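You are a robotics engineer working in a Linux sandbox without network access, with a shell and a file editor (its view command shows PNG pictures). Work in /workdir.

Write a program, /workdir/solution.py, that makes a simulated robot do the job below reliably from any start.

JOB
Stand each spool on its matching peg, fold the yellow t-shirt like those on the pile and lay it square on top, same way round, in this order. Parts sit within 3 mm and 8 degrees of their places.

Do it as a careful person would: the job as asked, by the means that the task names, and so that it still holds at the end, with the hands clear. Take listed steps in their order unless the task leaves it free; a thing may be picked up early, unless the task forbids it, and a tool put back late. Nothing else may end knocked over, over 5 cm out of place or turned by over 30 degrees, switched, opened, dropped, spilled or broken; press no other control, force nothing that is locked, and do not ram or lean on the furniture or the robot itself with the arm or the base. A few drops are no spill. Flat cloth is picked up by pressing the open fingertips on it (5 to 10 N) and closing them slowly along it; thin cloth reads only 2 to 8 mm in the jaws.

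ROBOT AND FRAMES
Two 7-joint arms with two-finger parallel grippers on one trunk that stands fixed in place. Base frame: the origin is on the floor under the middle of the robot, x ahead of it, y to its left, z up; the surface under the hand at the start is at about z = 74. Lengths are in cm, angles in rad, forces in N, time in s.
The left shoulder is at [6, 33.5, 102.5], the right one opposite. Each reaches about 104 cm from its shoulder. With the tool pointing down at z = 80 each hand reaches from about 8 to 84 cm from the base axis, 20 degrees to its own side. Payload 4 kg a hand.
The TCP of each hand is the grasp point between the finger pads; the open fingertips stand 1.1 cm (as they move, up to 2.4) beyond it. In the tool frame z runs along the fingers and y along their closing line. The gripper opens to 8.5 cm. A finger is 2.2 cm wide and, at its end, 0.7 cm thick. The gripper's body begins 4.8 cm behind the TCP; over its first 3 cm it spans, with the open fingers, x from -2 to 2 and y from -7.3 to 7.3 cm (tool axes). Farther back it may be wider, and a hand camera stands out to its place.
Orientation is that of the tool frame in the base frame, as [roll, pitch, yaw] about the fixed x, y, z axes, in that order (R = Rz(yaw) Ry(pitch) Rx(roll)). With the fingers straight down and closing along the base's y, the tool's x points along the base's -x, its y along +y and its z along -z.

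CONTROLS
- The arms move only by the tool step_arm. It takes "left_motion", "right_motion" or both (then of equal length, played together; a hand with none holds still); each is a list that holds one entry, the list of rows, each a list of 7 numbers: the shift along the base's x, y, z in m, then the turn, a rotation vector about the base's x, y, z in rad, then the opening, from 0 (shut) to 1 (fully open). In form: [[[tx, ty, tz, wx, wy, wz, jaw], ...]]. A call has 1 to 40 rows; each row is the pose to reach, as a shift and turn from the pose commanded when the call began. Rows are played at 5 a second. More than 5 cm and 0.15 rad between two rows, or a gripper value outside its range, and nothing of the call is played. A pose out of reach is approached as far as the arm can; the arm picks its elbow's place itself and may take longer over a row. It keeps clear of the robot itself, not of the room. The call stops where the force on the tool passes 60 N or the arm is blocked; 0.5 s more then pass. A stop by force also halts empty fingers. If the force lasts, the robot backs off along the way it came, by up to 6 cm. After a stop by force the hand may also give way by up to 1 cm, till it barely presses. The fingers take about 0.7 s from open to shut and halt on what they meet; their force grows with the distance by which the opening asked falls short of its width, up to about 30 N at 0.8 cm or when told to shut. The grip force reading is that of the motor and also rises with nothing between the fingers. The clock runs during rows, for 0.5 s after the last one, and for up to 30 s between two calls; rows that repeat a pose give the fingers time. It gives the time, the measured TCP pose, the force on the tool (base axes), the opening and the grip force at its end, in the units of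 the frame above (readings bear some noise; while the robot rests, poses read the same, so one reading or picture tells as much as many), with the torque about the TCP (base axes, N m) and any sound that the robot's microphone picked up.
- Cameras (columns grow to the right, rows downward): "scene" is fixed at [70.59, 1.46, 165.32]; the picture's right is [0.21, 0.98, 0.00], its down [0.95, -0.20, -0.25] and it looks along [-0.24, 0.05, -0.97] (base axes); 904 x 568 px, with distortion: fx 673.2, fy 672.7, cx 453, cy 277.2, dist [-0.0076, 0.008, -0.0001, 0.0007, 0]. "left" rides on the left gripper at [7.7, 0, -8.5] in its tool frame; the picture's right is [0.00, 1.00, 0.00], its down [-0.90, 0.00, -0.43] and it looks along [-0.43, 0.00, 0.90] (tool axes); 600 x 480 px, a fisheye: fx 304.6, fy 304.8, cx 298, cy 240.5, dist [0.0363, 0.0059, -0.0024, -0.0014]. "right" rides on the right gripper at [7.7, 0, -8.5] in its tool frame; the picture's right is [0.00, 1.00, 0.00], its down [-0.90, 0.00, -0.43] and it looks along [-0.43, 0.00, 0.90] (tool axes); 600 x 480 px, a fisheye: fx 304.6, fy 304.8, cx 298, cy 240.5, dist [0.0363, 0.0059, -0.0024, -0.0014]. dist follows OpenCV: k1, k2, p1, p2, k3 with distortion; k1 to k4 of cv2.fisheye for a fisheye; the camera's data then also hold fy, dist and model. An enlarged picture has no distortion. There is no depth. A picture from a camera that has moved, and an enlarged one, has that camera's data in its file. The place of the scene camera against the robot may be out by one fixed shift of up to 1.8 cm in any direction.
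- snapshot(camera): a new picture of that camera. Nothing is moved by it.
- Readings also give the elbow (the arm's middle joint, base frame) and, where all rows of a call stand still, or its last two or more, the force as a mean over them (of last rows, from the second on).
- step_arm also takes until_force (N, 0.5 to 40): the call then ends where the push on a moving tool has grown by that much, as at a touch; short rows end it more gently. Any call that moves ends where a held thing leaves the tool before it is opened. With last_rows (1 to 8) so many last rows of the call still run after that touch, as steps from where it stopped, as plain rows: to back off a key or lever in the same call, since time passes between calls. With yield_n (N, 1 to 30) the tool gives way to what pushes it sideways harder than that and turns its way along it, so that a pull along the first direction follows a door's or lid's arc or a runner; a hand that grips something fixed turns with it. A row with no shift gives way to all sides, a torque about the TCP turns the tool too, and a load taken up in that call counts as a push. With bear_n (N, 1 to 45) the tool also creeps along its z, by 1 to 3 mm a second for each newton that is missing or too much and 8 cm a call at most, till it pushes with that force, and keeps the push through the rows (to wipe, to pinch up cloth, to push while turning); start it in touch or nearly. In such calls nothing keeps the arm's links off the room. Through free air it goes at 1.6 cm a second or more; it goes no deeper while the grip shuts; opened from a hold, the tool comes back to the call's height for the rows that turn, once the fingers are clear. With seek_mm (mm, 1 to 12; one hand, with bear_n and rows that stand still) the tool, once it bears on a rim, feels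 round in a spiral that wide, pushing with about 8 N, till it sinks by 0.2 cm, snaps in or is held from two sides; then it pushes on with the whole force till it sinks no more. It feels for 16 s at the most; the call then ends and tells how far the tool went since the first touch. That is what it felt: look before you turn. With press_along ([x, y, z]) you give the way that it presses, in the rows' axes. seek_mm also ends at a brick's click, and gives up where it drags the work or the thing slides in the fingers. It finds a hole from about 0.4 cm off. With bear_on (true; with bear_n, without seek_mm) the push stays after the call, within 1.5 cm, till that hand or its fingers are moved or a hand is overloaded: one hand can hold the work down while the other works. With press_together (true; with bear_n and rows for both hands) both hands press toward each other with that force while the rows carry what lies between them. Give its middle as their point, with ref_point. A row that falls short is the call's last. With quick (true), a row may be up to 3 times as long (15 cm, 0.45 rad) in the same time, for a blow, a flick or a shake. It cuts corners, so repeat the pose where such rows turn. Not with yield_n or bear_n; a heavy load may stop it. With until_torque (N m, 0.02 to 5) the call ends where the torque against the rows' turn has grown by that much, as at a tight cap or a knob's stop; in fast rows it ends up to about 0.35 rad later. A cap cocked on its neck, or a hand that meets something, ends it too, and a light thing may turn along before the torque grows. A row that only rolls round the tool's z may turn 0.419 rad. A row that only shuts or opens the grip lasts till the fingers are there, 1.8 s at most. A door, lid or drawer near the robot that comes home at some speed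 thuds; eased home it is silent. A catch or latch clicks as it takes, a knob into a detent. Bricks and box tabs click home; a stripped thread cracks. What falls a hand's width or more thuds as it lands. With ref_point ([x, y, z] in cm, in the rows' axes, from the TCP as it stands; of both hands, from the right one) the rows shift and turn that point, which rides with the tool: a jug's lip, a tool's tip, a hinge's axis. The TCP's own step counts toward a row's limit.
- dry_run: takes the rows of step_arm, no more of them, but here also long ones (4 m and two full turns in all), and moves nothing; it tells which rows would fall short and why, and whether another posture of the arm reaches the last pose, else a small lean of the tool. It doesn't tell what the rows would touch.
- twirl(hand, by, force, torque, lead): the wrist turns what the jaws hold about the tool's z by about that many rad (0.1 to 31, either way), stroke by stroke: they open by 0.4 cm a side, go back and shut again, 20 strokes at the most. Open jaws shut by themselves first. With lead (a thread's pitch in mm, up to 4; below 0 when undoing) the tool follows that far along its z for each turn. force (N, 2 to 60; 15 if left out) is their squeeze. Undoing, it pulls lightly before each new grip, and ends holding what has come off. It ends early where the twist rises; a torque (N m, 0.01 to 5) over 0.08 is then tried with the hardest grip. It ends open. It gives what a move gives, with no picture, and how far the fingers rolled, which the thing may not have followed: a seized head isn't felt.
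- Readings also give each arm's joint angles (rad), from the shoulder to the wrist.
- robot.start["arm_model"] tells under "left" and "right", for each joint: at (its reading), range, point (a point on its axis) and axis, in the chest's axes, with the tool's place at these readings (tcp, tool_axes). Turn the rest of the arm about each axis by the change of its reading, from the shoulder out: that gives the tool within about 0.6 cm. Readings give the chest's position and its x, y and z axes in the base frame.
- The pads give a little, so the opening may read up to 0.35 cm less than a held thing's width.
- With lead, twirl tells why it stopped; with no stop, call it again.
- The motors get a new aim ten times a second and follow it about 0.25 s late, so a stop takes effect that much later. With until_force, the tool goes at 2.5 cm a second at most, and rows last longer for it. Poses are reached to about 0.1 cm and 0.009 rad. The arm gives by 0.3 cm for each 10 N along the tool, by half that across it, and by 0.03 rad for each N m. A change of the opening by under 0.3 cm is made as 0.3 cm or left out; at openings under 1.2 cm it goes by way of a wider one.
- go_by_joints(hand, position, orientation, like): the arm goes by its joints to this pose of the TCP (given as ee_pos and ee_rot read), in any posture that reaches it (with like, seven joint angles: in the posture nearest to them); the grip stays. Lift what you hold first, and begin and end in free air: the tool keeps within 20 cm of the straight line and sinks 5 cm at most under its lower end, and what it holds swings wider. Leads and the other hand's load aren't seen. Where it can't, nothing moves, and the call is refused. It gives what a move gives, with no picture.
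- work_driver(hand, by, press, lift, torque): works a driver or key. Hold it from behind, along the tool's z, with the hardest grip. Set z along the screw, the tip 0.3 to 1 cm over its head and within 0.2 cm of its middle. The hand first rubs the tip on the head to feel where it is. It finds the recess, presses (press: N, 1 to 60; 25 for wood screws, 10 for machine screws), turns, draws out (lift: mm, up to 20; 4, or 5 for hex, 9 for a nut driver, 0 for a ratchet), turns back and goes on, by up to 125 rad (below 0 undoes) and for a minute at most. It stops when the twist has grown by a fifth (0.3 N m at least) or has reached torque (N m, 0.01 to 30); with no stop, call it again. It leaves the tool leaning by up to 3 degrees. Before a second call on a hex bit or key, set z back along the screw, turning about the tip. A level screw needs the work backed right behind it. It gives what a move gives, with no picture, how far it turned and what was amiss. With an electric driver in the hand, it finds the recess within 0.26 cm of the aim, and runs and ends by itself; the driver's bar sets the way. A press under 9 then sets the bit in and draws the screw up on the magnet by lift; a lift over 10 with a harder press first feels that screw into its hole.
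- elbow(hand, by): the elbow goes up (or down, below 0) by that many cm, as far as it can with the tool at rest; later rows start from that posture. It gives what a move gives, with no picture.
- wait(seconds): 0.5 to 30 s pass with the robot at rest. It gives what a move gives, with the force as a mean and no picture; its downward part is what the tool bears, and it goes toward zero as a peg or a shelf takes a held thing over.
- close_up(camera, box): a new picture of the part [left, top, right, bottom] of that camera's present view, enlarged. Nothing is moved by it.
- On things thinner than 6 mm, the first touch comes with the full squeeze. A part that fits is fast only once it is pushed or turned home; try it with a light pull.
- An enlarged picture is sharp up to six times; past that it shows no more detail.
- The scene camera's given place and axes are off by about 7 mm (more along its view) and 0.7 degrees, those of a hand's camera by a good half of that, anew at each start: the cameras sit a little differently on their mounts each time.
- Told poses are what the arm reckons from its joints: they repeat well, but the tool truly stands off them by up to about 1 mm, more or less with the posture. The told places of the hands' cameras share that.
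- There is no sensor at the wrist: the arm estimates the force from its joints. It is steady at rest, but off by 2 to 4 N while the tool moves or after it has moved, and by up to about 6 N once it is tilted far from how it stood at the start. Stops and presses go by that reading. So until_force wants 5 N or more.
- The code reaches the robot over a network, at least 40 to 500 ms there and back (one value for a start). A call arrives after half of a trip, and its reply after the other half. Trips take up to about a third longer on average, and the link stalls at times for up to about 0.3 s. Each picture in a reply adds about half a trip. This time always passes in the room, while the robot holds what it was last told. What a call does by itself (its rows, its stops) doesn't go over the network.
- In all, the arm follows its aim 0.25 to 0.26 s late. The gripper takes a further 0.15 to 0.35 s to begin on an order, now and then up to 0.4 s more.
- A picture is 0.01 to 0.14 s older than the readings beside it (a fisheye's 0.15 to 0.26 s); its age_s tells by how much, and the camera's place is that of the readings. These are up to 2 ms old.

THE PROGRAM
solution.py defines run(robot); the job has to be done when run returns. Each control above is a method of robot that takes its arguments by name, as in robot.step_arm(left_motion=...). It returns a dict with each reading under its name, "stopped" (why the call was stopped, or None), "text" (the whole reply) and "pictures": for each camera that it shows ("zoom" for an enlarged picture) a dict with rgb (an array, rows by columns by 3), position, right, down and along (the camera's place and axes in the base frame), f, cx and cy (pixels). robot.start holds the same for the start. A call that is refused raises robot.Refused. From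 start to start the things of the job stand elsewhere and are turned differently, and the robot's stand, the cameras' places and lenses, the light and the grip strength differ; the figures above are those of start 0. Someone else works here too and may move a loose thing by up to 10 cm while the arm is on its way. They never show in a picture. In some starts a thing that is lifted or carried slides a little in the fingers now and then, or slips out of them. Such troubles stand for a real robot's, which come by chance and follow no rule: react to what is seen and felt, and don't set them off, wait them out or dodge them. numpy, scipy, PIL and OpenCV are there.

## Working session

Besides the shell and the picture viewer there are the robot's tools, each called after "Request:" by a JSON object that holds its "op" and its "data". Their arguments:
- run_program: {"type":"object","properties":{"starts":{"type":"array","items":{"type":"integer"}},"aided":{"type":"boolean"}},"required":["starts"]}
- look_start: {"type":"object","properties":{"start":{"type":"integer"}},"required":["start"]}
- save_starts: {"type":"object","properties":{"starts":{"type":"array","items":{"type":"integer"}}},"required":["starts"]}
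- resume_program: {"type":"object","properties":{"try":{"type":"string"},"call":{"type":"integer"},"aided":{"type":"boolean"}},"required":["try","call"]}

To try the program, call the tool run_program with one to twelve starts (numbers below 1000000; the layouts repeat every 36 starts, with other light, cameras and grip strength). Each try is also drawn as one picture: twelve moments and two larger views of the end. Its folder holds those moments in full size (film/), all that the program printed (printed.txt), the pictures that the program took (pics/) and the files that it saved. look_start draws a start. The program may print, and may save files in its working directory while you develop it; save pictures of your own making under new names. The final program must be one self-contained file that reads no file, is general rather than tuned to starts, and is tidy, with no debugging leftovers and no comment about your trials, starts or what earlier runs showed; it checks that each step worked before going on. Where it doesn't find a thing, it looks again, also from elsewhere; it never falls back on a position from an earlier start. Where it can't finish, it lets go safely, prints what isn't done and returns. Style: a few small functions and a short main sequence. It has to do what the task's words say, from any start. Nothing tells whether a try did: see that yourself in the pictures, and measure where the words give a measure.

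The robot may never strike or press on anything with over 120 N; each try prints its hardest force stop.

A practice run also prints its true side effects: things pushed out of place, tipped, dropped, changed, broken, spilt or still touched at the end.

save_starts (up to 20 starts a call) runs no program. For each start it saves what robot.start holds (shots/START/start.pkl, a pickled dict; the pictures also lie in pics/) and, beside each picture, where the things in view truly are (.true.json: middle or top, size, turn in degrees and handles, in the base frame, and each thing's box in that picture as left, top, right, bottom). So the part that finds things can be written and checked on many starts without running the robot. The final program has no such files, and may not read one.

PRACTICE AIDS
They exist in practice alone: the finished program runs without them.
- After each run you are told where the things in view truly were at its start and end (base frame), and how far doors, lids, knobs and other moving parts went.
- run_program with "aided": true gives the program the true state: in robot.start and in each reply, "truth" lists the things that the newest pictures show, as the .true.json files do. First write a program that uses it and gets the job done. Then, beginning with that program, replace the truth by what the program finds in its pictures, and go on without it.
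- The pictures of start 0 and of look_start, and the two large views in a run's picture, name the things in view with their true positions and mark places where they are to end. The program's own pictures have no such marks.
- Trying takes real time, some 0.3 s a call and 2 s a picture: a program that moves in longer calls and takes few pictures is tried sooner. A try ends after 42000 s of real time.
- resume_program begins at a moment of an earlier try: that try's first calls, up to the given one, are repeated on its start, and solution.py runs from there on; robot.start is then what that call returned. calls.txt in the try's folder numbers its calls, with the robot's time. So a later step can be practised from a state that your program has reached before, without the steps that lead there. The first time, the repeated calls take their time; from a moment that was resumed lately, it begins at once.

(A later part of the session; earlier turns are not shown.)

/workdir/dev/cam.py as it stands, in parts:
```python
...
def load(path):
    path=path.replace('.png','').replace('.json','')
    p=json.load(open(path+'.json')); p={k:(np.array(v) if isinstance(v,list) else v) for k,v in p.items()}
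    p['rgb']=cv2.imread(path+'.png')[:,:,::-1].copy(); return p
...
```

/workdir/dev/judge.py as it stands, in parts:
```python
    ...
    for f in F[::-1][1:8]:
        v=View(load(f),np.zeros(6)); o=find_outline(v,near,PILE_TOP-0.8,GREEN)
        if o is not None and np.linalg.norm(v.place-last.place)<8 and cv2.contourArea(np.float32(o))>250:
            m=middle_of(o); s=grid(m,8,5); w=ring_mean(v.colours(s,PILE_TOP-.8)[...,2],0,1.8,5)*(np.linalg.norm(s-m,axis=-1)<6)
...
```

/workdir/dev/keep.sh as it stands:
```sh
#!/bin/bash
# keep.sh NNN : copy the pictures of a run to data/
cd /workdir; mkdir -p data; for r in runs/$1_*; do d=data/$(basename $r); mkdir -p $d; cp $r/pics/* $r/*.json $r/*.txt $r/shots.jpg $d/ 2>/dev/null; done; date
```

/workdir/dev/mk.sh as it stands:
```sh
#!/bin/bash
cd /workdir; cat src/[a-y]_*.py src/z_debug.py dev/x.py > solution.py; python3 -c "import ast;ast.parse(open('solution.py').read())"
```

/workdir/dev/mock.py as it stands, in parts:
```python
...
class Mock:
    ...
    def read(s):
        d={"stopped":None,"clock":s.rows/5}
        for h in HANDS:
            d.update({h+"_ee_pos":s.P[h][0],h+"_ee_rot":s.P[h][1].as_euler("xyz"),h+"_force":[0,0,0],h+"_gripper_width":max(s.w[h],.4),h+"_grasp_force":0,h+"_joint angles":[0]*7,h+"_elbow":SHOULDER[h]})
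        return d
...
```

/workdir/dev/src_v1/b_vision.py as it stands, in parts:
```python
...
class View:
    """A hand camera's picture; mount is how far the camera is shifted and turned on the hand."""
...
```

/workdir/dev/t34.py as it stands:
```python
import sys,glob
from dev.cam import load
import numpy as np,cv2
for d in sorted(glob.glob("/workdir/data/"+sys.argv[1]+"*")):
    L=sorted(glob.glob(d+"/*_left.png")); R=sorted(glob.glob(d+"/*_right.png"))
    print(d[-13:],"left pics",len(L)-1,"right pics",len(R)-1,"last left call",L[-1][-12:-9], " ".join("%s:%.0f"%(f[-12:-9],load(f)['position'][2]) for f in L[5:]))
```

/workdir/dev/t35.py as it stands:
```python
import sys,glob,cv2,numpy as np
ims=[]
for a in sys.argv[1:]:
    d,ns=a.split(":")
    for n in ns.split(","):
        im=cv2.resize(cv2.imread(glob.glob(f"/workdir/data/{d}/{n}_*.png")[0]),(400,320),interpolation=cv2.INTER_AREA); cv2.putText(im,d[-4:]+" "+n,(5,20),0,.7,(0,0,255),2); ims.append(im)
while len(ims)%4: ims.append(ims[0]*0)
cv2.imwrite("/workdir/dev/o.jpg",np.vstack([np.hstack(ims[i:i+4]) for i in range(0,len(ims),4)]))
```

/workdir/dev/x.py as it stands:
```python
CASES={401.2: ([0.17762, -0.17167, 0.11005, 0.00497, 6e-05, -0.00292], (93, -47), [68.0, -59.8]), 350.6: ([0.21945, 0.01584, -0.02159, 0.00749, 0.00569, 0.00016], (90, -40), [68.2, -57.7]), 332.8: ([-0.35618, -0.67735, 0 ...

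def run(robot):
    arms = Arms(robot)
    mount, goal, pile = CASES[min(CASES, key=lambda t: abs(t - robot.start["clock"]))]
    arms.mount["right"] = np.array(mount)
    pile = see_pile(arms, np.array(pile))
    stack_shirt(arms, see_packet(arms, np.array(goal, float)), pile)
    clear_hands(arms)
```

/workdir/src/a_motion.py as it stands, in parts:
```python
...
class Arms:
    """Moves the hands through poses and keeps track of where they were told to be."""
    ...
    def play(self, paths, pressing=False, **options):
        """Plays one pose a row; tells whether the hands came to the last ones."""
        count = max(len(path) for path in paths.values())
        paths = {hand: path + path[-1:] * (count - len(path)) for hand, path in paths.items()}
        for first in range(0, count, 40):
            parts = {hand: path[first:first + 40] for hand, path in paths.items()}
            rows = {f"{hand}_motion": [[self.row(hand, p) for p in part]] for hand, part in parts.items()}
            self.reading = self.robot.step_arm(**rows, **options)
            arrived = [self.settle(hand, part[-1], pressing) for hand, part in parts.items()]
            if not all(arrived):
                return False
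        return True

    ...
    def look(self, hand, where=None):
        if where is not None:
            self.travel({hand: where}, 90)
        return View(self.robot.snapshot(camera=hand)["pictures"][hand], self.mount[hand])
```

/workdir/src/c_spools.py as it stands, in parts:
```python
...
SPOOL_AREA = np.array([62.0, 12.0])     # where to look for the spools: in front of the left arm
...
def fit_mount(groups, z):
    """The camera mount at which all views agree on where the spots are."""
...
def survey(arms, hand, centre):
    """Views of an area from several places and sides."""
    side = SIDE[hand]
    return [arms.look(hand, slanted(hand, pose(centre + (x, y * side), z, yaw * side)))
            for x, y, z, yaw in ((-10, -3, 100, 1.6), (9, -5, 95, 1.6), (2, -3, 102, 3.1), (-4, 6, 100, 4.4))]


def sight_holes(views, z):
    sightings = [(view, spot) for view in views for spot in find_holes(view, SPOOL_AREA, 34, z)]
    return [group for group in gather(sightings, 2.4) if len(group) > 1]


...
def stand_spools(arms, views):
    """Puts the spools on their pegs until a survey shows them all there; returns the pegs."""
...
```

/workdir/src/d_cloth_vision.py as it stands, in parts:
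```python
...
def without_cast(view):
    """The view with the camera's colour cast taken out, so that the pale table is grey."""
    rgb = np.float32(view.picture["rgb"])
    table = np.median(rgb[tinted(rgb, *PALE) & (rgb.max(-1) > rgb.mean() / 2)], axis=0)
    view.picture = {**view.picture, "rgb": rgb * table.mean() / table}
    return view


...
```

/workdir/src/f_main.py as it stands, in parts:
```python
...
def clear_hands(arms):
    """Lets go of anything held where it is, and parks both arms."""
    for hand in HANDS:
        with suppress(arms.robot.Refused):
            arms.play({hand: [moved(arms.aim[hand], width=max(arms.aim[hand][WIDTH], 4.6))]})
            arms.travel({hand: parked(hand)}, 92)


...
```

Request:
{"op": "run_program", "data": {"starts": [4023,4026,4030,4032,4035,4039,4044,4047,4050,4055,4060,4063], "aided": false}}

```text
start 4023: the program ran to its end; ended at 367 s after 180 calls; force stops 0; side effects: none; picture: runs/070_start4023/film.png
truly, at the start (base frame, cm): red spool middle [55.5, 6.9, 76.0], turned 129.0 degrees; white spool middle [64.2, 17.6, 76.0], turned -2.0 degrees; blue spool middle [65.3, 6.1, 76.0], turned -34.0 degrees; orange spool middle [54.1, 12.7, 76.0], turned -3.0 degrees; green spool middle [74.2, 12.1, 76.0], turned 73.0 degrees; yellow t-shirt middle [67.5, -15.0, 74.2], its own corners (two of the hem, then the upper outer ends) [[47.0, -30.0, 74.2], [47.0, 0.1, 74.3], [77.6, 8.1, 74.3], [77.6, -38.0, 74.3]], the middle of its top edge [85.5, -15.0, 74.2], 100% lying open; spool holder middle [64.0, 24.5, 76.3], turned 0.0 degrees; folded green t-shirt middle [58.9, -52.5, 77.0], turned -86.0 degrees; folded blue t-shirt middle [59.4, -51.8, 75.0], turned -88.0 degrees
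truly, at the end (base frame, cm): red spool middle [55.0, 24.4, 77.6], turned 157.0 degrees; white spool middle [59.6, 24.4, 77.6], turned 60.0 degrees; blue spool middle [64.2, 24.4, 77.6], turned -8.0 degrees; orange spool middle [68.8, 24.5, 77.6], turned 36.0 degrees; green spool middle [73.4, 24.5, 77.6], turned 90.0 degrees; yellow t-shirt middle [58.5, -52.5, 79.2], its own corners (two of the hem, then the upper outer ends) [[67.0, -48.3, 79.3], [68.2, -56.4, 79.1], [62.0, -49.1, 80.0], [62.1, -55.8, 79.0]], the middle of its top edge [67.3, -52.5, 78.7], 27% lying open; spool holder middle [64.2, 24.5, 76.3], turned 0.0 degrees; folded green t-shirt middle [58.9, -52.5, 77.0], turned -86.0 degrees; folded blue t-shirt middle [59.4, -51.8, 75.0], turned -88.0 degrees
Done: the spools are on their pegs and the folded shirt is on the pile.

start 4026: the program ran to its end; ended at 432 s after 190 calls; force stops 0; side effects: none; picture: runs/070_start4026/film.png
truly, at the start (base frame, cm): red spool middle [76.8, 7.4, 76.0], turned -28.0 degrees; white spool middle [54.2, 3.9, 76.0], turned -72.0 degrees; blue spool middle [66.3, 3.5, 76.0], turned 22.0 degrees; orange spool middle [50.9, 9.6, 76.0], turned -59.0 degrees; green spool middle [69.0, 12.1, 76.0], turned -106.0 degrees; yellow t-shirt middle [67.5, -20.0, 74.2], its own corners (two of the hem, then the upper outer ends) [[47.0, -35.1, 74.2], [47.0, -4.9, 74.3], [77.6, 3.0, 74.3], [77.6, -43.0, 74.3]], the middle of its top edge [85.5, -20.0, 74.2], 100% lying open; spool holder middle [64.0, 19.5, 76.3], turned 0.0 degrees
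truly, at the end (base frame, cm): red spool middle [54.9, 19.4, 77.6], turned -7.0 degrees; white spool middle [59.5, 19.5, 77.6], turned -35.0 degrees; blue spool middle [64.1, 19.4, 77.6], turned 48.0 degrees; orange spool middle [68.7, 19.5, 77.6], turned -36.0 degrees; green spool middle [73.3, 19.5, 77.6], turned -66.0 degrees; yellow t-shirt middle [67.8, -57.3, 79.3], its own corners (two of the hem, then the upper outer ends) [[77.1, -56.5, 79.0], [73.2, -64.5, 79.0], [73.2, -55.7, 79.3], [70.8, -62.0, 78.7]], the middle of its top edge [76.1, -62.0, 78.2], 29% lying open; spool holder middle [64.1, 19.5, 76.3], turned 0.0 degrees
Done: the spools are on their pegs and the folded shirt is on the pile.

start 4030: the program ran to its end; ended at 421 s after 191 calls; force stops 0; side effects: none; picture: runs/070_start4030/film.png
truly, at the start (base frame, cm): red spool middle [65.5, 5.4, 76.0], turned -130.0 degrees; white spool middle [54.3, 10.3, 76.0], turned 10.0 degrees; blue spool middle [53.5, 4.4, 76.0], turned 169.0 degrees; orange spool middle [81.1, 5.8, 76.0], turned 118.0 degrees; green spool middle [59.1, 28.2, 76.0], turned -53.0 degrees; yellow t-shirt middle [67.5, -20.0, 74.2], its own corners (two of the hem, then the upper outer ends) [[47.0, -35.0, 74.2], [47.0, -4.9, 74.3], [77.6, 3.1, 74.3], [77.6, -43.0, 74.3]], the middle of its top edge [85.5, -20.0, 74.2], 100% lying open; spool holder middle [64.0, 19.5, 76.3], turned 0.0 degrees
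truly, at the end (base frame, cm): red spool middle [55.0, 19.6, 77.6], turned -107.0 degrees; white spool middle [59.7, 19.6, 77.6], turned 35.0 degrees; blue spool middle [64.2, 19.6, 77.6], turned -138.0 degrees; orange spool middle [68.8, 19.6, 77.6], turned 144.0 degrees; green spool middle [73.4, 19.5, 77.6], turned -47.0 degrees; yellow t-shirt middle [65.1, -57.3, 79.3], its own corners (two of the hem, then the upper outer ends) [[75.6, -57.5, 79.3], [71.3, -64.4, 79.0], [69.6, -55.6, 79.5], [67.8, -60.3, 78.5]], the middle of its top edge [72.7, -61.7, 78.7], 28% lying open; spool holder middle [64.2, 19.6, 76.3], turned 0.0 degrees; folded green t-shirt middle [65.5, -57.2, 77.0], turned -116.0 degrees
Done: the spools are on their pegs and the folded shirt is on the pile.

start 4032: the program ran to its end; ended at 394 s after 188 calls; force stops 0; side effects: none; picture: runs/070_start4032/film.png
truly, at the start (base frame, cm): red spool middle [53.3, 16.1, 76.0], turned 106.0 degrees; white spool middle [67.8, 2.9, 76.0], turned -94.0 degrees; blue spool middle [76.2, 17.1, 76.0], turned -178.0 degrees; orange spool middle [67.3, 8.1, 76.0], turned -53.0 degrees; green spool middle [58.4, 5.3, 76.0], turned -78.0 degrees; yellow t-shirt middle [72.5, -15.0, 74.2], its own corners (two of the hem, then the upper outer ends) [[52.0, -30.1, 74.2], [52.0, 0.1, 74.3], [82.6, 8.0, 74.3], [82.6, -38.0, 74.3]], the middle of its top edge [90.5, -15.0, 74.2], 100% lying open; spool holder middle [69.0, 24.5, 76.3], turned 0.0 degrees
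truly, at the end (base frame, cm): red spool middle [60.0, 24.7, 77.6], turned 126.0 degrees; white spool middle [64.5, 24.7, 77.6], turned -71.0 degrees; blue spool middle [69.2, 24.7, 77.6], turned -144.0 degrees; orange spool middle [73.9, 24.7, 77.6], turned -7.0 degrees; green spool middle [78.5, 24.8, 77.6], turned -50.0 degrees; yellow t-shirt middle [71.8, -51.4, 79.2], its own corners (two of the hem, then the upper outer ends) [[79.4, -46.6, 79.1], [79.6, -54.8, 78.9], [74.8, -47.3, 79.3], [76.1, -54.1, 78.7]], the middle of its top edge [81.4, -50.7, 78.2], 28% lying open; spool holder middle [69.2, 24.7, 76.3], turned 0.0 degrees; folded green t-shirt middle [72.7, -51.3, 77.0], turned -85.0 degrees
Done: the spools are on their pegs and the folded shirt is on the pile.

start 4035: the program ran to its end; ended at 364 s after 181 calls; force stops 0; side effects: none; picture: runs/070_start4035/film.png
truly, at the start (base frame, cm): red spool middle [48.7, 11.1, 76.0], turned 89.0 degrees; white spool middle [63.2, 12.6, 76.0], turned -136.0 degrees; blue spool middle [47.9, 25.4, 76.0], turned -175.0 degrees; orange spool middle [57.4, 13.7, 76.0], turned -24.0 degrees; green spool middle [73.1, 19.6, 76.0], turned -38.0 degrees; yellow t-shirt middle [67.5, -10.0, 74.2], its own corners (two of the hem, then the upper outer ends) [[47.0, -25.0, 74.2], [47.0, 5.1, 74.3], [77.6, 13.1, 74.3], [77.6, -33.0, 74.3]], the middle of its top edge [85.5, -10.0, 74.2], 100% lying open; spool holder middle [64.0, 29.5, 76.3], turned 0.0 degrees
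truly, at the end (base frame, cm): red spool middle [55.1, 29.5, 77.6], turned 116.0 degrees; white spool middle [59.7, 29.4, 77.6], turned -116.0 degrees; blue spool middle [64.3, 29.4, 77.6], turned -165.0 degrees; orange spool middle [68.8, 29.5, 77.6], turned -1.0 degrees; green spool middle [73.5, 29.5, 77.6], turned -27.0 degrees; yellow t-shirt middle [58.7, -44.9, 79.2], its own corners (two of the hem, then the upper outer ends) [[67.6, -42.5, 79.0], [65.5, -49.9, 78.9], [62.2, -41.0, 79.4], [61.2, -49.5, 79.0]], the middle of its top edge [68.1, -48.2, 78.2], 28% lying open; folded green t-shirt middle [59.4, -45.4, 77.0], turned -105.0 degrees; spool holder middle [64.3, 29.5, 76.3], turned 0.0 degrees; folded blue t-shirt middle [59.7, -45.0, 75.0], turned -108.0 degrees
Done: the spools are on their pegs and the folded shirt is on the pile.

start 4039: the program ran to its end; ended at 385 s after 179 calls; force stops 0; side effects: none; picture: runs/070_start4039/film.png
truly, at the start (base frame, cm): red spool middle [56.0, 7.5, 76.0], turned -67.0 degrees; white spool middle [64.9, 13.3, 76.0], turned -54.0 degrees; blue spool middle [54.1, 14.2, 76.0], turned 58.0 degrees; orange spool middle [50.2, 30.9, 76.0], turned -147.0 degrees; green spool middle [77.7, 12.5, 76.0], turned -150.0 degrees; yellow t-shirt middle [67.5, -15.0, 74.2], its own corners (two of the hem, then the upper outer ends) [[47.0, -30.1, 74.2], [47.0, 0.1, 74.3], [77.6, 8.0, 74.3], [77.6, -38.0, 74.3]], the middle of its top edge [85.5, -15.0, 74.2], 100% lying open; spool holder middle [64.0, 24.5, 76.3], turned 0.0 degrees; folded green t-shirt middle [59.0, -51.8, 77.0], turned -110.0 degrees; folded blue t-shirt middle [59.3, -51.6, 75.0], turned -113.0 degrees
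truly, at the end (base frame, cm): red spool middle [54.8, 24.5, 77.6], turned -37.0 degrees; white spool middle [59.4, 24.5, 77.6], turned -36.0 degrees; blue spool middle [64.1, 24.5, 77.6], turned 79.0 degrees; orange spool middle [68.7, 24.5, 77.6], turned -144.0 degrees; green spool middle [73.3, 24.5, 77.6], turned -134.0 degrees; yellow t-shirt middle [59.0, -52.1, 79.2], its own corners (two of the hem, then the upper outer ends) [[68.2, -50.4, 79.0], [64.9, -58.9, 79.0], [63.8, -49.8, 79.3], [62.0, -56.4, 78.6]], the middle of its top edge [67.5, -56.4, 78.3], 28% lying open; spool holder middle [64.0, 24.5, 76.3], turned 0.0 degrees; folded green t-shirt middle [59.0, -51.8, 77.0], turned -110.0 degrees; folded blue t-shirt middle [59.3, -51.6, 75.0], turned -113.0 degrees
Done: the spools are on their pegs and the folded shirt is on the pile.

start 4044: the program ran to its end; ended at 439 s after 192 calls; force stops 0; side effects: none; picture: runs/070_start4044/film.png
truly, at the start (base frame, cm): red spool middle [46.4, 20.3, 76.0], turned 172.0 degrees; white spool middle [57.9, 1.4, 76.0], turned 90.0 degrees; blue spool middle [66.2, 0.6, 76.0], turned 104.0 degrees; orange spool middle [51.4, 0.3, 76.0], turned 6.0 degrees; green spool middle [65.3, 8.7, 76.0], turned -45.0 degrees; yellow t-shirt middle [67.5, -20.0, 74.2], its own corners (two of the hem, then the upper outer ends) [[47.0, -35.0, 74.2], [47.0, -4.9, 74.3], [77.6, 3.1, 74.3], [77.6, -43.0, 74.3]], the middle of its top edge [85.5, -20.0, 74.2], 100% lying open; spool holder middle [64.0, 19.5, 76.3], turned 0.0 degrees
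truly, at the end (base frame, cm): red spool middle [54.8, 19.6, 77.6], turned -171.0 degrees; white spool middle [59.4, 19.7, 77.6], turned 121.0 degrees; blue spool middle [64.0, 19.7, 77.6], turned 133.0 degrees; orange spool middle [68.6, 19.6, 77.6], turned 55.0 degrees; green spool middle [73.2, 19.6, 77.6], turned -24.0 degrees; yellow t-shirt middle [68.8, -58.0, 79.3], its own corners (two of the hem, then the upper outer ends) [[72.6, -50.0, 79.1], [77.0, -56.9, 78.8], [69.3, -52.5, 79.5], [73.9, -58.1, 79.0]], the middle of its top edge [77.3, -53.1, 78.4], 28% lying open; spool holder middle [64.0, 19.6, 76.3], turned 0.0 degrees
Done: the spools are on their pegs and the folded shirt is on the pile.

start 4047: the program ran to its end; ended at 420 s after 190 calls; force stops 0; side effects: none; picture: runs/070_start4047/film.png
truly, at the start (base frame, cm): red spool middle [61.1, -9.2, 76.0], turned -167.0 degrees; white spool middle [69.3, 0.3, 76.0], turned 157.0 degrees; blue spool middle [46.9, 4.3, 76.0], turned -39.0 degrees; orange spool middle [49.3, -9.5, 76.0], turned 2.0 degrees; green spool middle [61.2, -3.0, 76.0], turned -85.0 degrees; yellow t-shirt middle [67.5, -30.0, 74.2], its own corners (two of the hem, then the upper outer ends) [[47.0, -45.0, 74.2], [47.0, -14.9, 74.3], [77.6, -6.9, 74.3], [77.6, -53.0, 74.3]], the middle of its top edge [85.5, -30.0, 74.2], 100% lying open; spool holder middle [64.0, 9.5, 76.3], turned 0.0 degrees
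truly, at the end (base frame, cm): red spool middle [54.9, 9.7, 77.6], turned -130.0 degrees; white spool middle [59.4, 9.7, 77.6], turned -179.0 degrees; blue spool middle [64.1, 9.6, 77.6], turned -1.0 degrees; orange spool middle [68.7, 9.7, 77.6], turned 34.0 degrees; green spool middle [73.2, 9.6, 77.6], turned -52.0 degrees; yellow t-shirt middle [66.3, -68.1, 79.2], its own corners (two of the hem, then the upper outer ends) [[75.0, -68.2, 79.0], [71.6, -76.4, 79.1], [70.9, -65.7, 79.5], [68.7, -72.5, 78.6]], the middle of its top edge [74.0, -73.4, 78.6], 29% lying open; spool holder middle [64.0, 9.6, 76.3], turned 0.0 degrees
Done: the spools are on their pegs and the folded shirt is on the pile.

start 4050: the program ran to its end; ended at 407 s after 192 calls; force stops 0; side effects: none; picture: runs/070_start4050/film.png
truly, at the start (base frame, cm): red spool middle [70.9, 13.1, 76.0], turned 32.0 degrees; white spool middle [68.8, 3.4, 76.0], turned 9.0 degrees; blue spool middle [59.9, 10.3, 76.0], turned -1.0 degrees; orange spool middle [49.7, -1.5, 76.0], turned -46.0 degrees; green spool middle [49.6, 13.5, 76.0], turned 98.0 degrees; yellow t-shirt middle [67.5, -20.0, 74.2], its own corners (two of the hem, then the upper outer ends) [[47.0, -35.0, 74.2], [47.0, -4.9, 74.3], [77.6, 3.1, 74.3], [77.6, -43.0, 74.3]], the middle of its top edge [85.5, -20.0, 74.2], 100% lying open; spool holder middle [64.0, 19.5, 76.3], turned 0.0 degrees
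truly, at the end (base frame, cm): red spool middle [54.8, 19.6, 77.6], turned 96.0 degrees; white spool middle [59.4, 19.6, 77.6], turned 35.0 degrees; blue spool middle [64.0, 19.7, 77.6], turned 22.0 degrees; orange spool middle [68.6, 19.6, 77.6], turned -7.0 degrees; green spool middle [73.3, 19.6, 77.6], turned 122.0 degrees; yellow t-shirt middle [71.1, -57.5, 79.3], its own corners (two of the hem, then the upper outer ends) [[79.5, -53.3, 79.0], [80.0, -60.5, 79.0], [74.2, -53.8, 79.7], [75.0, -60.4, 79.0]], the middle of its top edge [80.1, -57.6, 78.9], 28% lying open; spool holder middle [64.0, 19.6, 76.3], turned 0.0 degrees
Done: the spools are on their pegs and the folded shirt is on the pile.

start 4055: the program ran to its end; ended at 626 s after 250 calls; force stops 0; side effects: none; picture: runs/070_start4055/film.png
truly, at the start (base frame, cm): red spool middle [58.6, -4.7, 76.0], turned 122.0 degrees; white spool middle [55.9, 5.2, 76.0], turned -102.0 degrees; blue spool middle [60.1, 21.8, 76.0], turned -160.0 degrees; orange spool middle [71.5, 3.4, 76.0], turned -176.0 degrees; green spool middle [62.5, 1.6, 76.0], turned 98.0 degrees; yellow t-shirt middle [72.5, -25.0, 74.2], its own corners (two of the hem, then the upper outer ends) [[52.0, -40.0, 74.2], [52.0, -9.9, 74.3], [82.6, -1.9, 74.3], [82.6, -48.0, 74.3]], the middle of its top edge [90.5, -25.0, 74.2], 100% lying open; spool holder middle [69.0, 14.5, 76.3], turned 0.0 degrees
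truly, at the end (base frame, cm): red spool middle [59.9, 14.7, 77.6], turned 157.0 degrees; white spool middle [64.4, 14.7, 77.6], turned 137.0 degrees; blue spool middle [69.1, 14.7, 77.6], turned -125.0 degrees; orange spool middle [73.6, 14.7, 77.6], turned -150.0 degrees; green spool middle [78.3, 14.7, 77.6], turned 127.0 degrees; yellow t-shirt middle [75.2, -62.5, 79.3], its own corners (two of the hem, then the upper outer ends) [[81.0, -54.6, 79.4], [84.0, -59.8, 79.0], [75.7, -57.8, 79.8], [76.4, -58.8, 78.6]], the middle of its top edge [82.6, -58.2, 78.7], 27% lying open; spool holder middle [69.0, 14.6, 76.3], turned 0.0 degrees
Done: the spools are on their pegs and the folded shirt is on the pile.

start 4060: the program ran to its end; ended at 451 s after 189 calls; force stops 0; side effects: none; picture: runs/070_start4060/film.png
truly, at the start (base frame, cm): red spool middle [69.5, 6.0, 76.0], turned 145.0 degrees; white spool middle [76.0, 12.0, 76.0], turned -115.0 degrees; blue spool middle [53.7, -0.7, 76.0], turned 53.0 degrees; orange spool middle [54.8, 10.8, 76.0], turned -128.0 degrees; green spool middle [62.9, -2.1, 76.0], turned -135.0 degrees; yellow t-shirt middle [67.5, -20.0, 74.2], its own corners (two of the hem, then the upper outer ends) [[47.0, -35.0, 74.2], [47.0, -4.9, 74.3], [77.6, 3.1, 74.3], [77.6, -43.0, 74.3]], the middle of its top edge [85.5, -20.0, 74.2], 100% lying open; spool holder middle [64.0, 19.5, 76.3], turned 0.0 degrees
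truly, at the end (base frame, cm): red spool middle [54.7, 19.5, 77.6], turned 169.0 degrees; white spool middle [59.4, 19.5, 77.6], turned -99.0 degrees; blue spool middle [64.0, 19.5, 77.6], turned 88.0 degrees; orange spool middle [68.5, 19.5, 77.6], turned -109.0 degrees; green spool middle [73.1, 19.6, 77.6], turned -108.0 degrees; yellow t-shirt middle [61.7, -55.3, 79.3], its own corners (two of the hem, then the upper outer ends) [[71.4, -53.1, 79.0], [69.7, -60.0, 79.0], [65.7, -52.2, 79.6], [63.3, -53.7, 78.6]], the middle of its top edge [70.7, -57.1, 78.9], 27% lying open; spool holder middle [64.0, 19.5, 76.3], turned 0.0 degrees; folded green t-shirt middle [62.3, -55.4, 77.0], turned -100.0 degrees; folded blue t-shirt middle [62.7, -55.0, 75.0], turned -103.0 degrees
Done: the spools are on their pegs and the folded shirt is on the pile.

start 4063: the program ran to its end; ended at 469 s after 189 calls; force stops 0; side effects: none; picture: runs/070_start4063/film.png
truly, at the start (base frame, cm): red spool middle [57.5, 8.1, 76.0], turned 87.0 degrees; white spool middle [46.5, 16.5, 76.0], turned 20.0 degrees; blue spool middle [58.7, 0.3, 76.0], turned -17.0 degrees; orange spool middle [51.7, 5.6, 76.0], turned 171.0 degrees; green spool middle [68.1, 10.5, 76.0], turned 39.0 degrees; yellow t-shirt middle [67.5, -20.0, 74.2], its own corners (two of the hem, then the upper outer ends) [[47.0, -35.1, 74.2], [47.0, -4.9, 74.3], [77.6, 3.0, 74.3], [77.6, -43.0, 74.3]], the middle of its top edge [85.5, -20.0, 74.2], 100% lying open; spool holder middle [64.0, 19.5, 76.3], turned 0.0 degrees
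truly, at the end (base frame, cm): red spool middle [54.8, 19.6, 77.6], turned 113.0 degrees; white spool middle [59.4, 19.6, 77.6], turned 42.0 degrees; blue spool middle [64.0, 19.5, 77.6], turned 15.0 degrees; orange spool middle [68.7, 19.5, 77.6], turned -157.0 degrees; green spool middle [73.3, 19.5, 77.6], turned 60.0 degrees; yellow t-shirt middle [67.5, -59.6, 79.2], its own corners (two of the hem, then the upper outer ends) [[73.3, -52.7, 79.0], [76.8, -60.2, 79.0], [69.5, -54.9, 79.4], [72.6, -60.9, 78.7]], the middle of its top edge [76.4, -55.7, 78.2], 28% lying open; spool holder middle [64.0, 19.5, 76.3], turned 0.0 degrees
Done: the spools are on their pegs and the folded shirt is on the pile.
```

```bash
cd /workdir; cp solution.py dev/final_v4.py; dev/keep.sh 070; dev/py dev/judge.py 070; dev/py dev/t34.py 070
```

```text
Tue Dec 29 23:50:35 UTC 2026
070_start4023 off [0.3 0.1] ang -2.7 misfit 1.1 size 18.8 x 18.4 beyond pile 0.6 hidden 0.00 Done: th
070_start4026 off [ 0.5 -0.4] ang -4.5 misfit 1.1 size 19.1 x 18.2 beyond pile 1.1 hidden 0.00 Done: th
070_start4030 off [ 0.3 -0.2] ang -0.4 misfit 1.0 size 19.0 x 18.3 beyond pile 0.5 hidden 0.00 Done: th
070_start4032 off [0.1 0.1] ang 1.3 misfit 1.1 size 19.4 x 18.4 beyond pile 0.5 hidden 0.00 Done: th
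070_start4035 not on the pile
070_start4039 off [ 0.6 -0.2] ang -1.2 misfit 0.9 size 19.5 x 18.8 beyond pile 0.8 hidden 0.00 Done: th
070_start4044 off [ 0.8 -0.2] ang -1.0 misfit 1.0 size 19.3 x 17.9 beyond pile 0.7 hidden 0.00 Done: th
070_start4047 off [ 0.3 -0.4] ang -4.5 misfit 1.2 size 19.3 x 18.1 beyond pile 1.0 hidden 0.00 Done: th
070_start4050 off [ 0.4 -0.4] ang -1.9 misfit 1.3 size 19.2 x 18.5 beyond pile 0.9 hidden 0.00 Done: th
070_start4055 off [0.6 0.3] ang 1.3 misfit 1.2 size 18.9 x 18.0 beyond pile 0.3 hidden 0.00 Done: th
070_start4060 off [0.1 0.1] ang 0.3 misfit 1.3 size 19.2 x 17.9 beyond pile 0.0 hidden 0.00 Done: th
070_start4063 off [ 0.5 -0.3] ang -3.2 misfit 0.9 size 20.0 x 18.4 beyond pile 0.9 hidden 0.00 Done: th
070_start4023 left pics 18 right pics 17 last left call 115 028:94 035:94 044:94 051:94 060:94 067:94 076:94 083:94 092:94 099:94 107:111 111:106 113:113 115:111
070_start4026 left pics 18 right pics 17 last left call 116 028:94 035:94 044:94 051:94 061:94 068:94 077:94 084:94 092:94 099:94 108:111 111:106 114:113 116:111
070_start4030 left pics 18 right pics 17 last left call 115 028:94 035:94 044:95 051:95 060:94 067:94 076:94 083:94 092:94 099:94 107:111 111:106 113:113 115:111
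070_start4032 left pics 18 right pics 17 last left call 125 028:94 035:94 044:94 051:94 060:94 068:94 083:94 091:94 101:94 109:94 117:111 120:106 123:113 125:111
070_start4035 left pics 18 right pics 17 last left call 118 028:94 035:94 044:94 051:94 063:94 070:94 078:94 086:94 094:94 101:94 110:111 113:106 116:113 118:111
070_start4039 left pics 18 right pics 17 last left call 117 028:94 035:94 044:94 052:94 061:94 068:94 077:94 084:94 093:94 100:94 109:111 112:106 115:113 117:111
070_start4044 left pics 18 right pics 17 last left call 116 028:94 035:94 044:94 052:94 061:94 068:94 077:94 084:94 093:94 100:94 108:111 112:106 114:113 116:111
070_start4047 left pics 18 right pics 18 last left call 116 028:94 035:94 044:94 052:94 061:94 068:94 077:94 084:94 092:94 099:94 108:111 111:106 114:113 116:111
070_start4050 left pics 18 right pics 18 last left call 115 028:94 035:94 044:94 052:94 060:94 067:94 076:94 083:94 092:94 099:94 107:111 111:106 113:113 115:111
070_start4055 left pics 37 right pics 18 last left call 185 029:94 037:94 046:94 054:94 063:94 070:94 079:94 090:111 094:106 096:113 099:111 101:94 108:94 117:111 119:106 121:113 124:111 126:97 136:111 138:106 140:113 142:111 145:97 155:111 157:106 159:113 161:111 164:94 170:94 178:111 180:106 182:113 185:111
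070_start4060 left pics 18 right pics 17 last left call 118 029:94 036:94 045:94 053:94 062:94 069:94 078:94 085:94 094:94 101:94 109:111 113:106 115:113 118:111
070_start4063 left pics 18 right pics 17 last left call 118 029:94 037:94 046:94 054:94 063:94 070:94 079:94 086:94 094:94 101:94 110:111 113:106 116:113 118:111
```

View /workdir/dev/o.jpg

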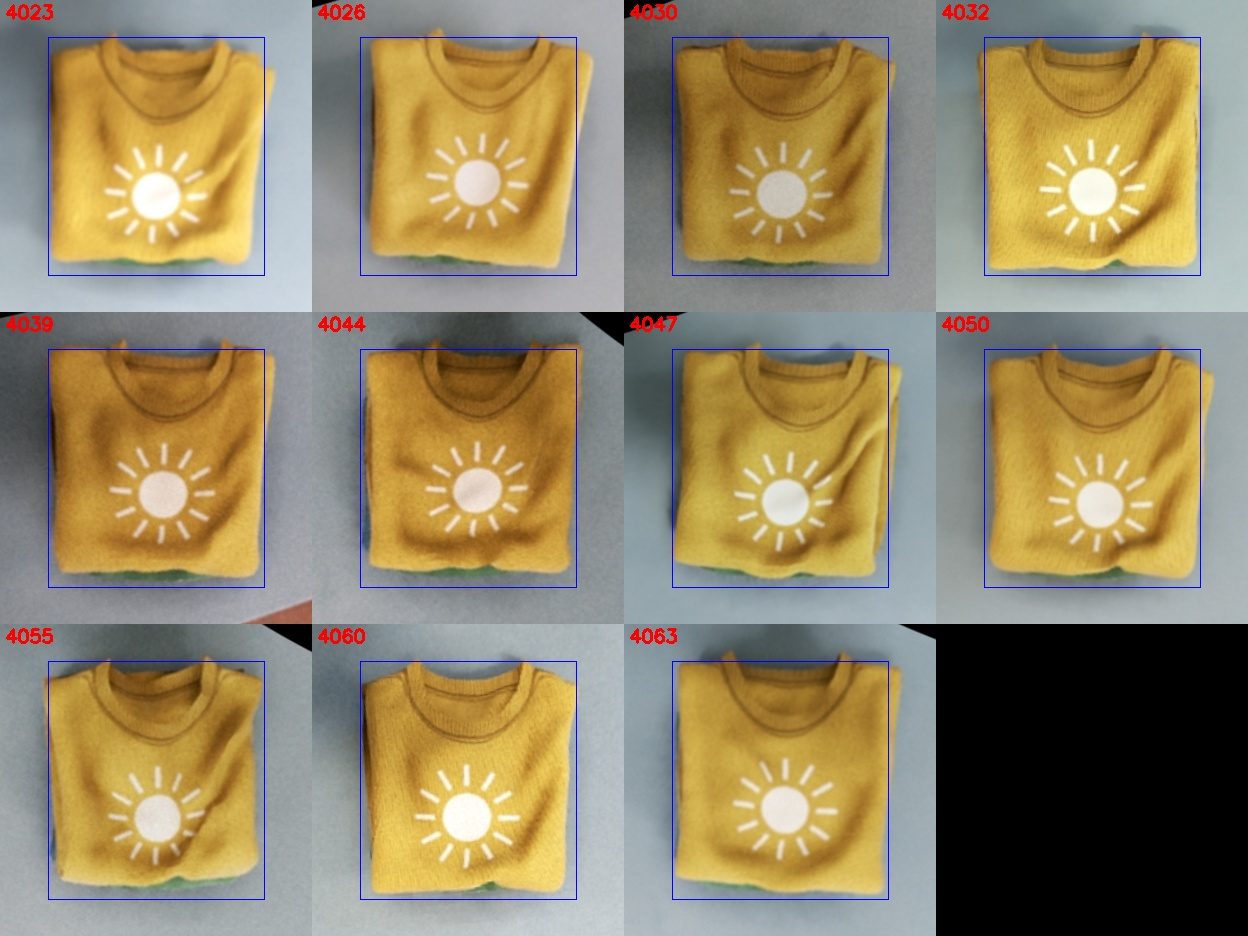

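View /workdir/runs/070_start4055/film.png

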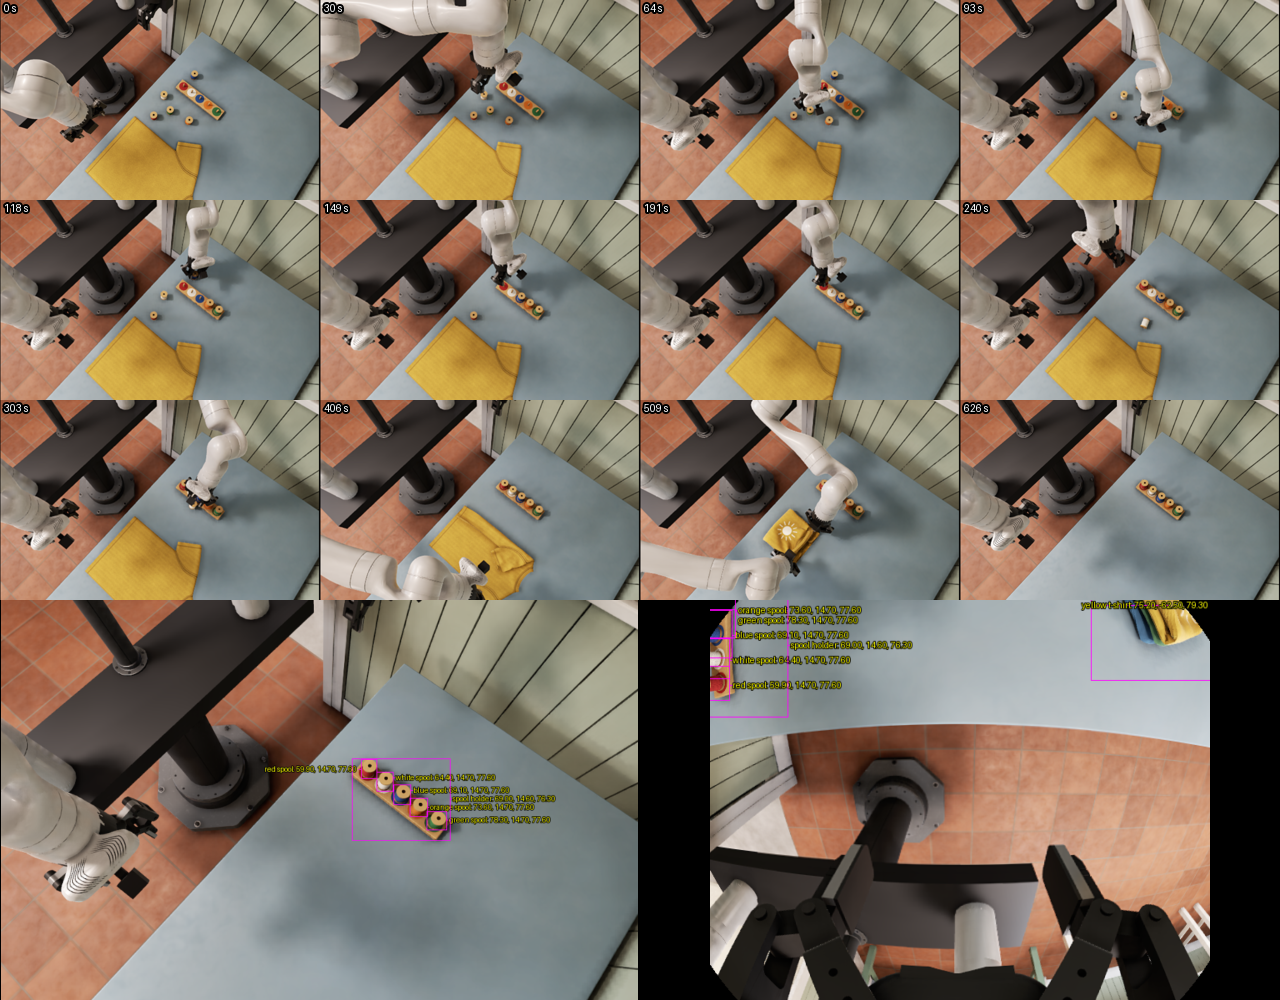

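```bash
cd /workdir; python3 - <<'E'
import re
s=open("dev/judge.py").read()
s=s.replace("v=View(load(f),np.zeros(6)); o=","v=without_cast(View(load(f),np.zeros(6))); o=").replace("np.linalg.norm(v.place-last.place)<8","np.linalg.norm(v.place-last.place)<14")
open("dev/judge.py","w").write(s)
for s,a,b in (("4032",54,92),("4055",66,160)):
    L=[l.split() for l in open(f"data/070_start{s}/calls.txt")]
    print(s," ".join(("| %s[snap]"%l[0] if l[3]=="snapshot" else "%s%.1f"%("" if l[3]=="step_arm" else l[3][0],float(l[1])-float(p[1]))) for p,l in zip(L[a-1:b],L[a:b])))
E
dev/py dev/judge.py 070_start4035; cp dev/o.jpg dev/o2.jpg; ls data/070_start4035/*_right.png | tail -4; L=$(ls data/070_start4035/*_right.png | tail -1 | xargs basename | cut -c1-3); dev/py dev/t35.py 070_start4035:$L 070_start4032:060,068,083 070_start4055:079,096,121,126,140,145,159,170
```

```text
4032 1.8 1.2 1.1 1.2 1.1 1.3 1.2 2.5 1.3 1.3 2.8 | 66[snap] 1.0 3.9 1.8 1.5 2.3 | 72[snap] 1.4 1.0 1.7 1.1 2.6 1.3 1.3 1.9 | 81[snap] 1.0 3.1 2.0 1.5 2.0 | 87[snap] 1.4 1.8 2.8 1.3 1.3
4055 1.1 4.0 | 69[snap] e2.7 3.1 | 72[snap] 3.9 | 74[snap] 4.0 | 76[snap] 6.5 | 78[snap] 1.3 3.3 2.0 1.8 2.3 | 84[snap] 1.8 1.3 2.7 1.9 1.6 3.9 | 91[snap] 3.0 | 93[snap] 3.9 | 95[snap] 3.9 | 97[snap] 7.7 | 99[snap] 2.6 2.9 2.3 4.0 1.8 1.1 3.4 | 107[snap] 3.1 | 109[snap] 3.9 | 111[snap] 4.0 | 113[snap] 7.3 | 115[snap] 5.0 3.0 1.7 2.8 1.8 1.1 6.8 | 123[snap] 3.1 | 125[snap] 3.9 | 127[snap] 3.9 | 129[snap] 8.0 | 131[snap] 1.3 3.4 1.7 1.7 3.3 | 137[snap] 1.7 1.4 2.7 1.4 1.5 3.9 | 144[snap] 3.2 | 146[snap] 3.9 | 148[snap] 3.9 | 150[snap] 5.5 2.1 | 153[snap] 2.5 | 155[snap] 5.1 3.4 1.9 2.9 1.6
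070_start4035 off [0.1 0.5] ang 1.3 misfit 1.3 size 18.9 x 17.1 beyond pile 0.0 hidden 0.00 Done: th
data/070_start4035/186_right.png
data/070_start4035/193_right.png
data/070_start4035/195_right.png
data/070_start4035/213_right.png
```

View /workdir/dev/o.jpg

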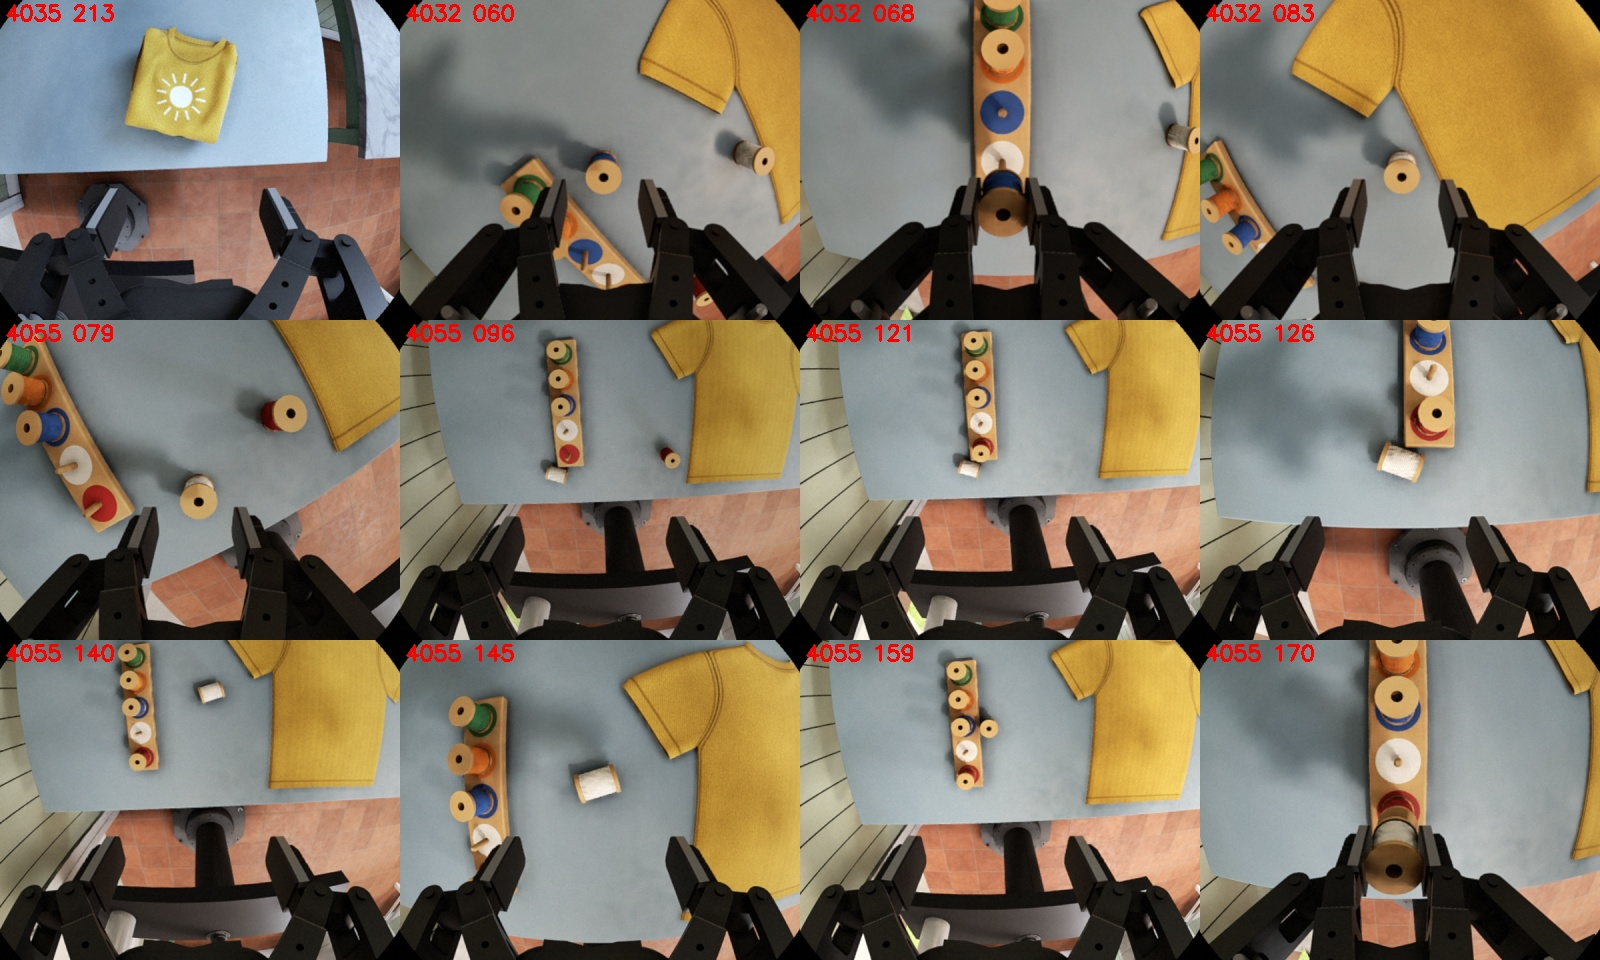

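```bash
cd /workdir; cat > dev/t38.py <<'E'
import sys,glob
from dev.cam import load
exec(open("/workdir/dev/final_v4.py").read())
d="/workdir/data/070_start4055"
G=sight_holes([View(load(f),np.zeros(6)) for f in sorted(glob.glob(d+"/*_left.png"))[1:5]],78.); mount=fit_mount(G,78.)
open("/workdir/dev/x.py","w").write("MOUNT=%r\n"%mount.round(5).tolist()+'''
VERBOSE = True
def run(robot):
    arms = Arms(robot)
    arms.mount["left"] = np.array(MOUNT)
    stand_spools(arms, survey(arms, "left", SPOOL_AREA))
    clear_hands(arms)
''')
E
dev/py dev/t38.py; dev/mk.sh
```

```text
(no output)
```

Request:
{"op": "resume_program", "data": {"try": "070_start4055", "call": 89}}

```text
start 4055: the program crashed; ended at 458 s after 103 calls; force stops 0; side effects: none; picture: runs/071_start4055/film.png
truly, at the start (base frame, cm): red spool middle [58.6, -4.7, 76.0], turned 122.0 degrees; white spool middle [55.9, 5.2, 76.0], turned -102.0 degrees; blue spool middle [60.1, 21.8, 76.0], turned -160.0 degrees; orange spool middle [71.5, 3.4, 76.0], turned -176.0 degrees; green spool middle [62.5, 1.6, 76.0], turned 98.0 degrees; yellow t-shirt middle [72.5, -25.0, 74.2], its own corners (two of the hem, then the upper outer ends) [[52.0, -40.0, 74.2], [52.0, -9.9, 74.3], [82.6, -1.9, 74.3], [82.6, -48.0, 74.3]], the middle of its top edge [90.5, -25.0, 74.2], 100% lying open; spool holder middle [69.0, 14.5, 76.3], turned 0.0 degrees
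truly, at the end (base frame, cm): red spool middle [59.9, 14.6, 77.6], turned 157.0 degrees; white spool middle [55.7, 17.5, 75.4], turned -20.0 degrees; blue spool middle [69.1, 14.7, 77.6], turned -125.0 degrees; orange spool middle [73.6, 14.7, 77.6], turned -150.0 degrees; green spool middle [64.4, 14.5, 77.6], turned 143.0 degrees; yellow t-shirt middle [72.5, -25.0, 74.2], its own corners (two of the hem, then the upper outer ends) [[52.0, -40.0, 74.2], [52.0, -9.9, 74.3], [82.6, -1.9, 74.3], [82.6, -48.0, 74.3]], the middle of its top edge [90.5, -25.0, 74.2], 100% lying open; spool holder middle [69.0, 14.6, 76.3], turned 0.0 degrees
Traceback (most recent call last):
  File "solution.py", line 1181, in run
    stand_spools(arms, survey(arms, "left", SPOOL_AREA))
    ~~~~~~~~~~~~^^^^^^^^^^^^^^^^^^^^^^^^^^^^^^^^^^^^^^^^
  File "solution.py", line 678, in stand_spools
    raise Failure("not all spools are on their pegs")
<run_path>.Failure: not all spools are on their pegs
```

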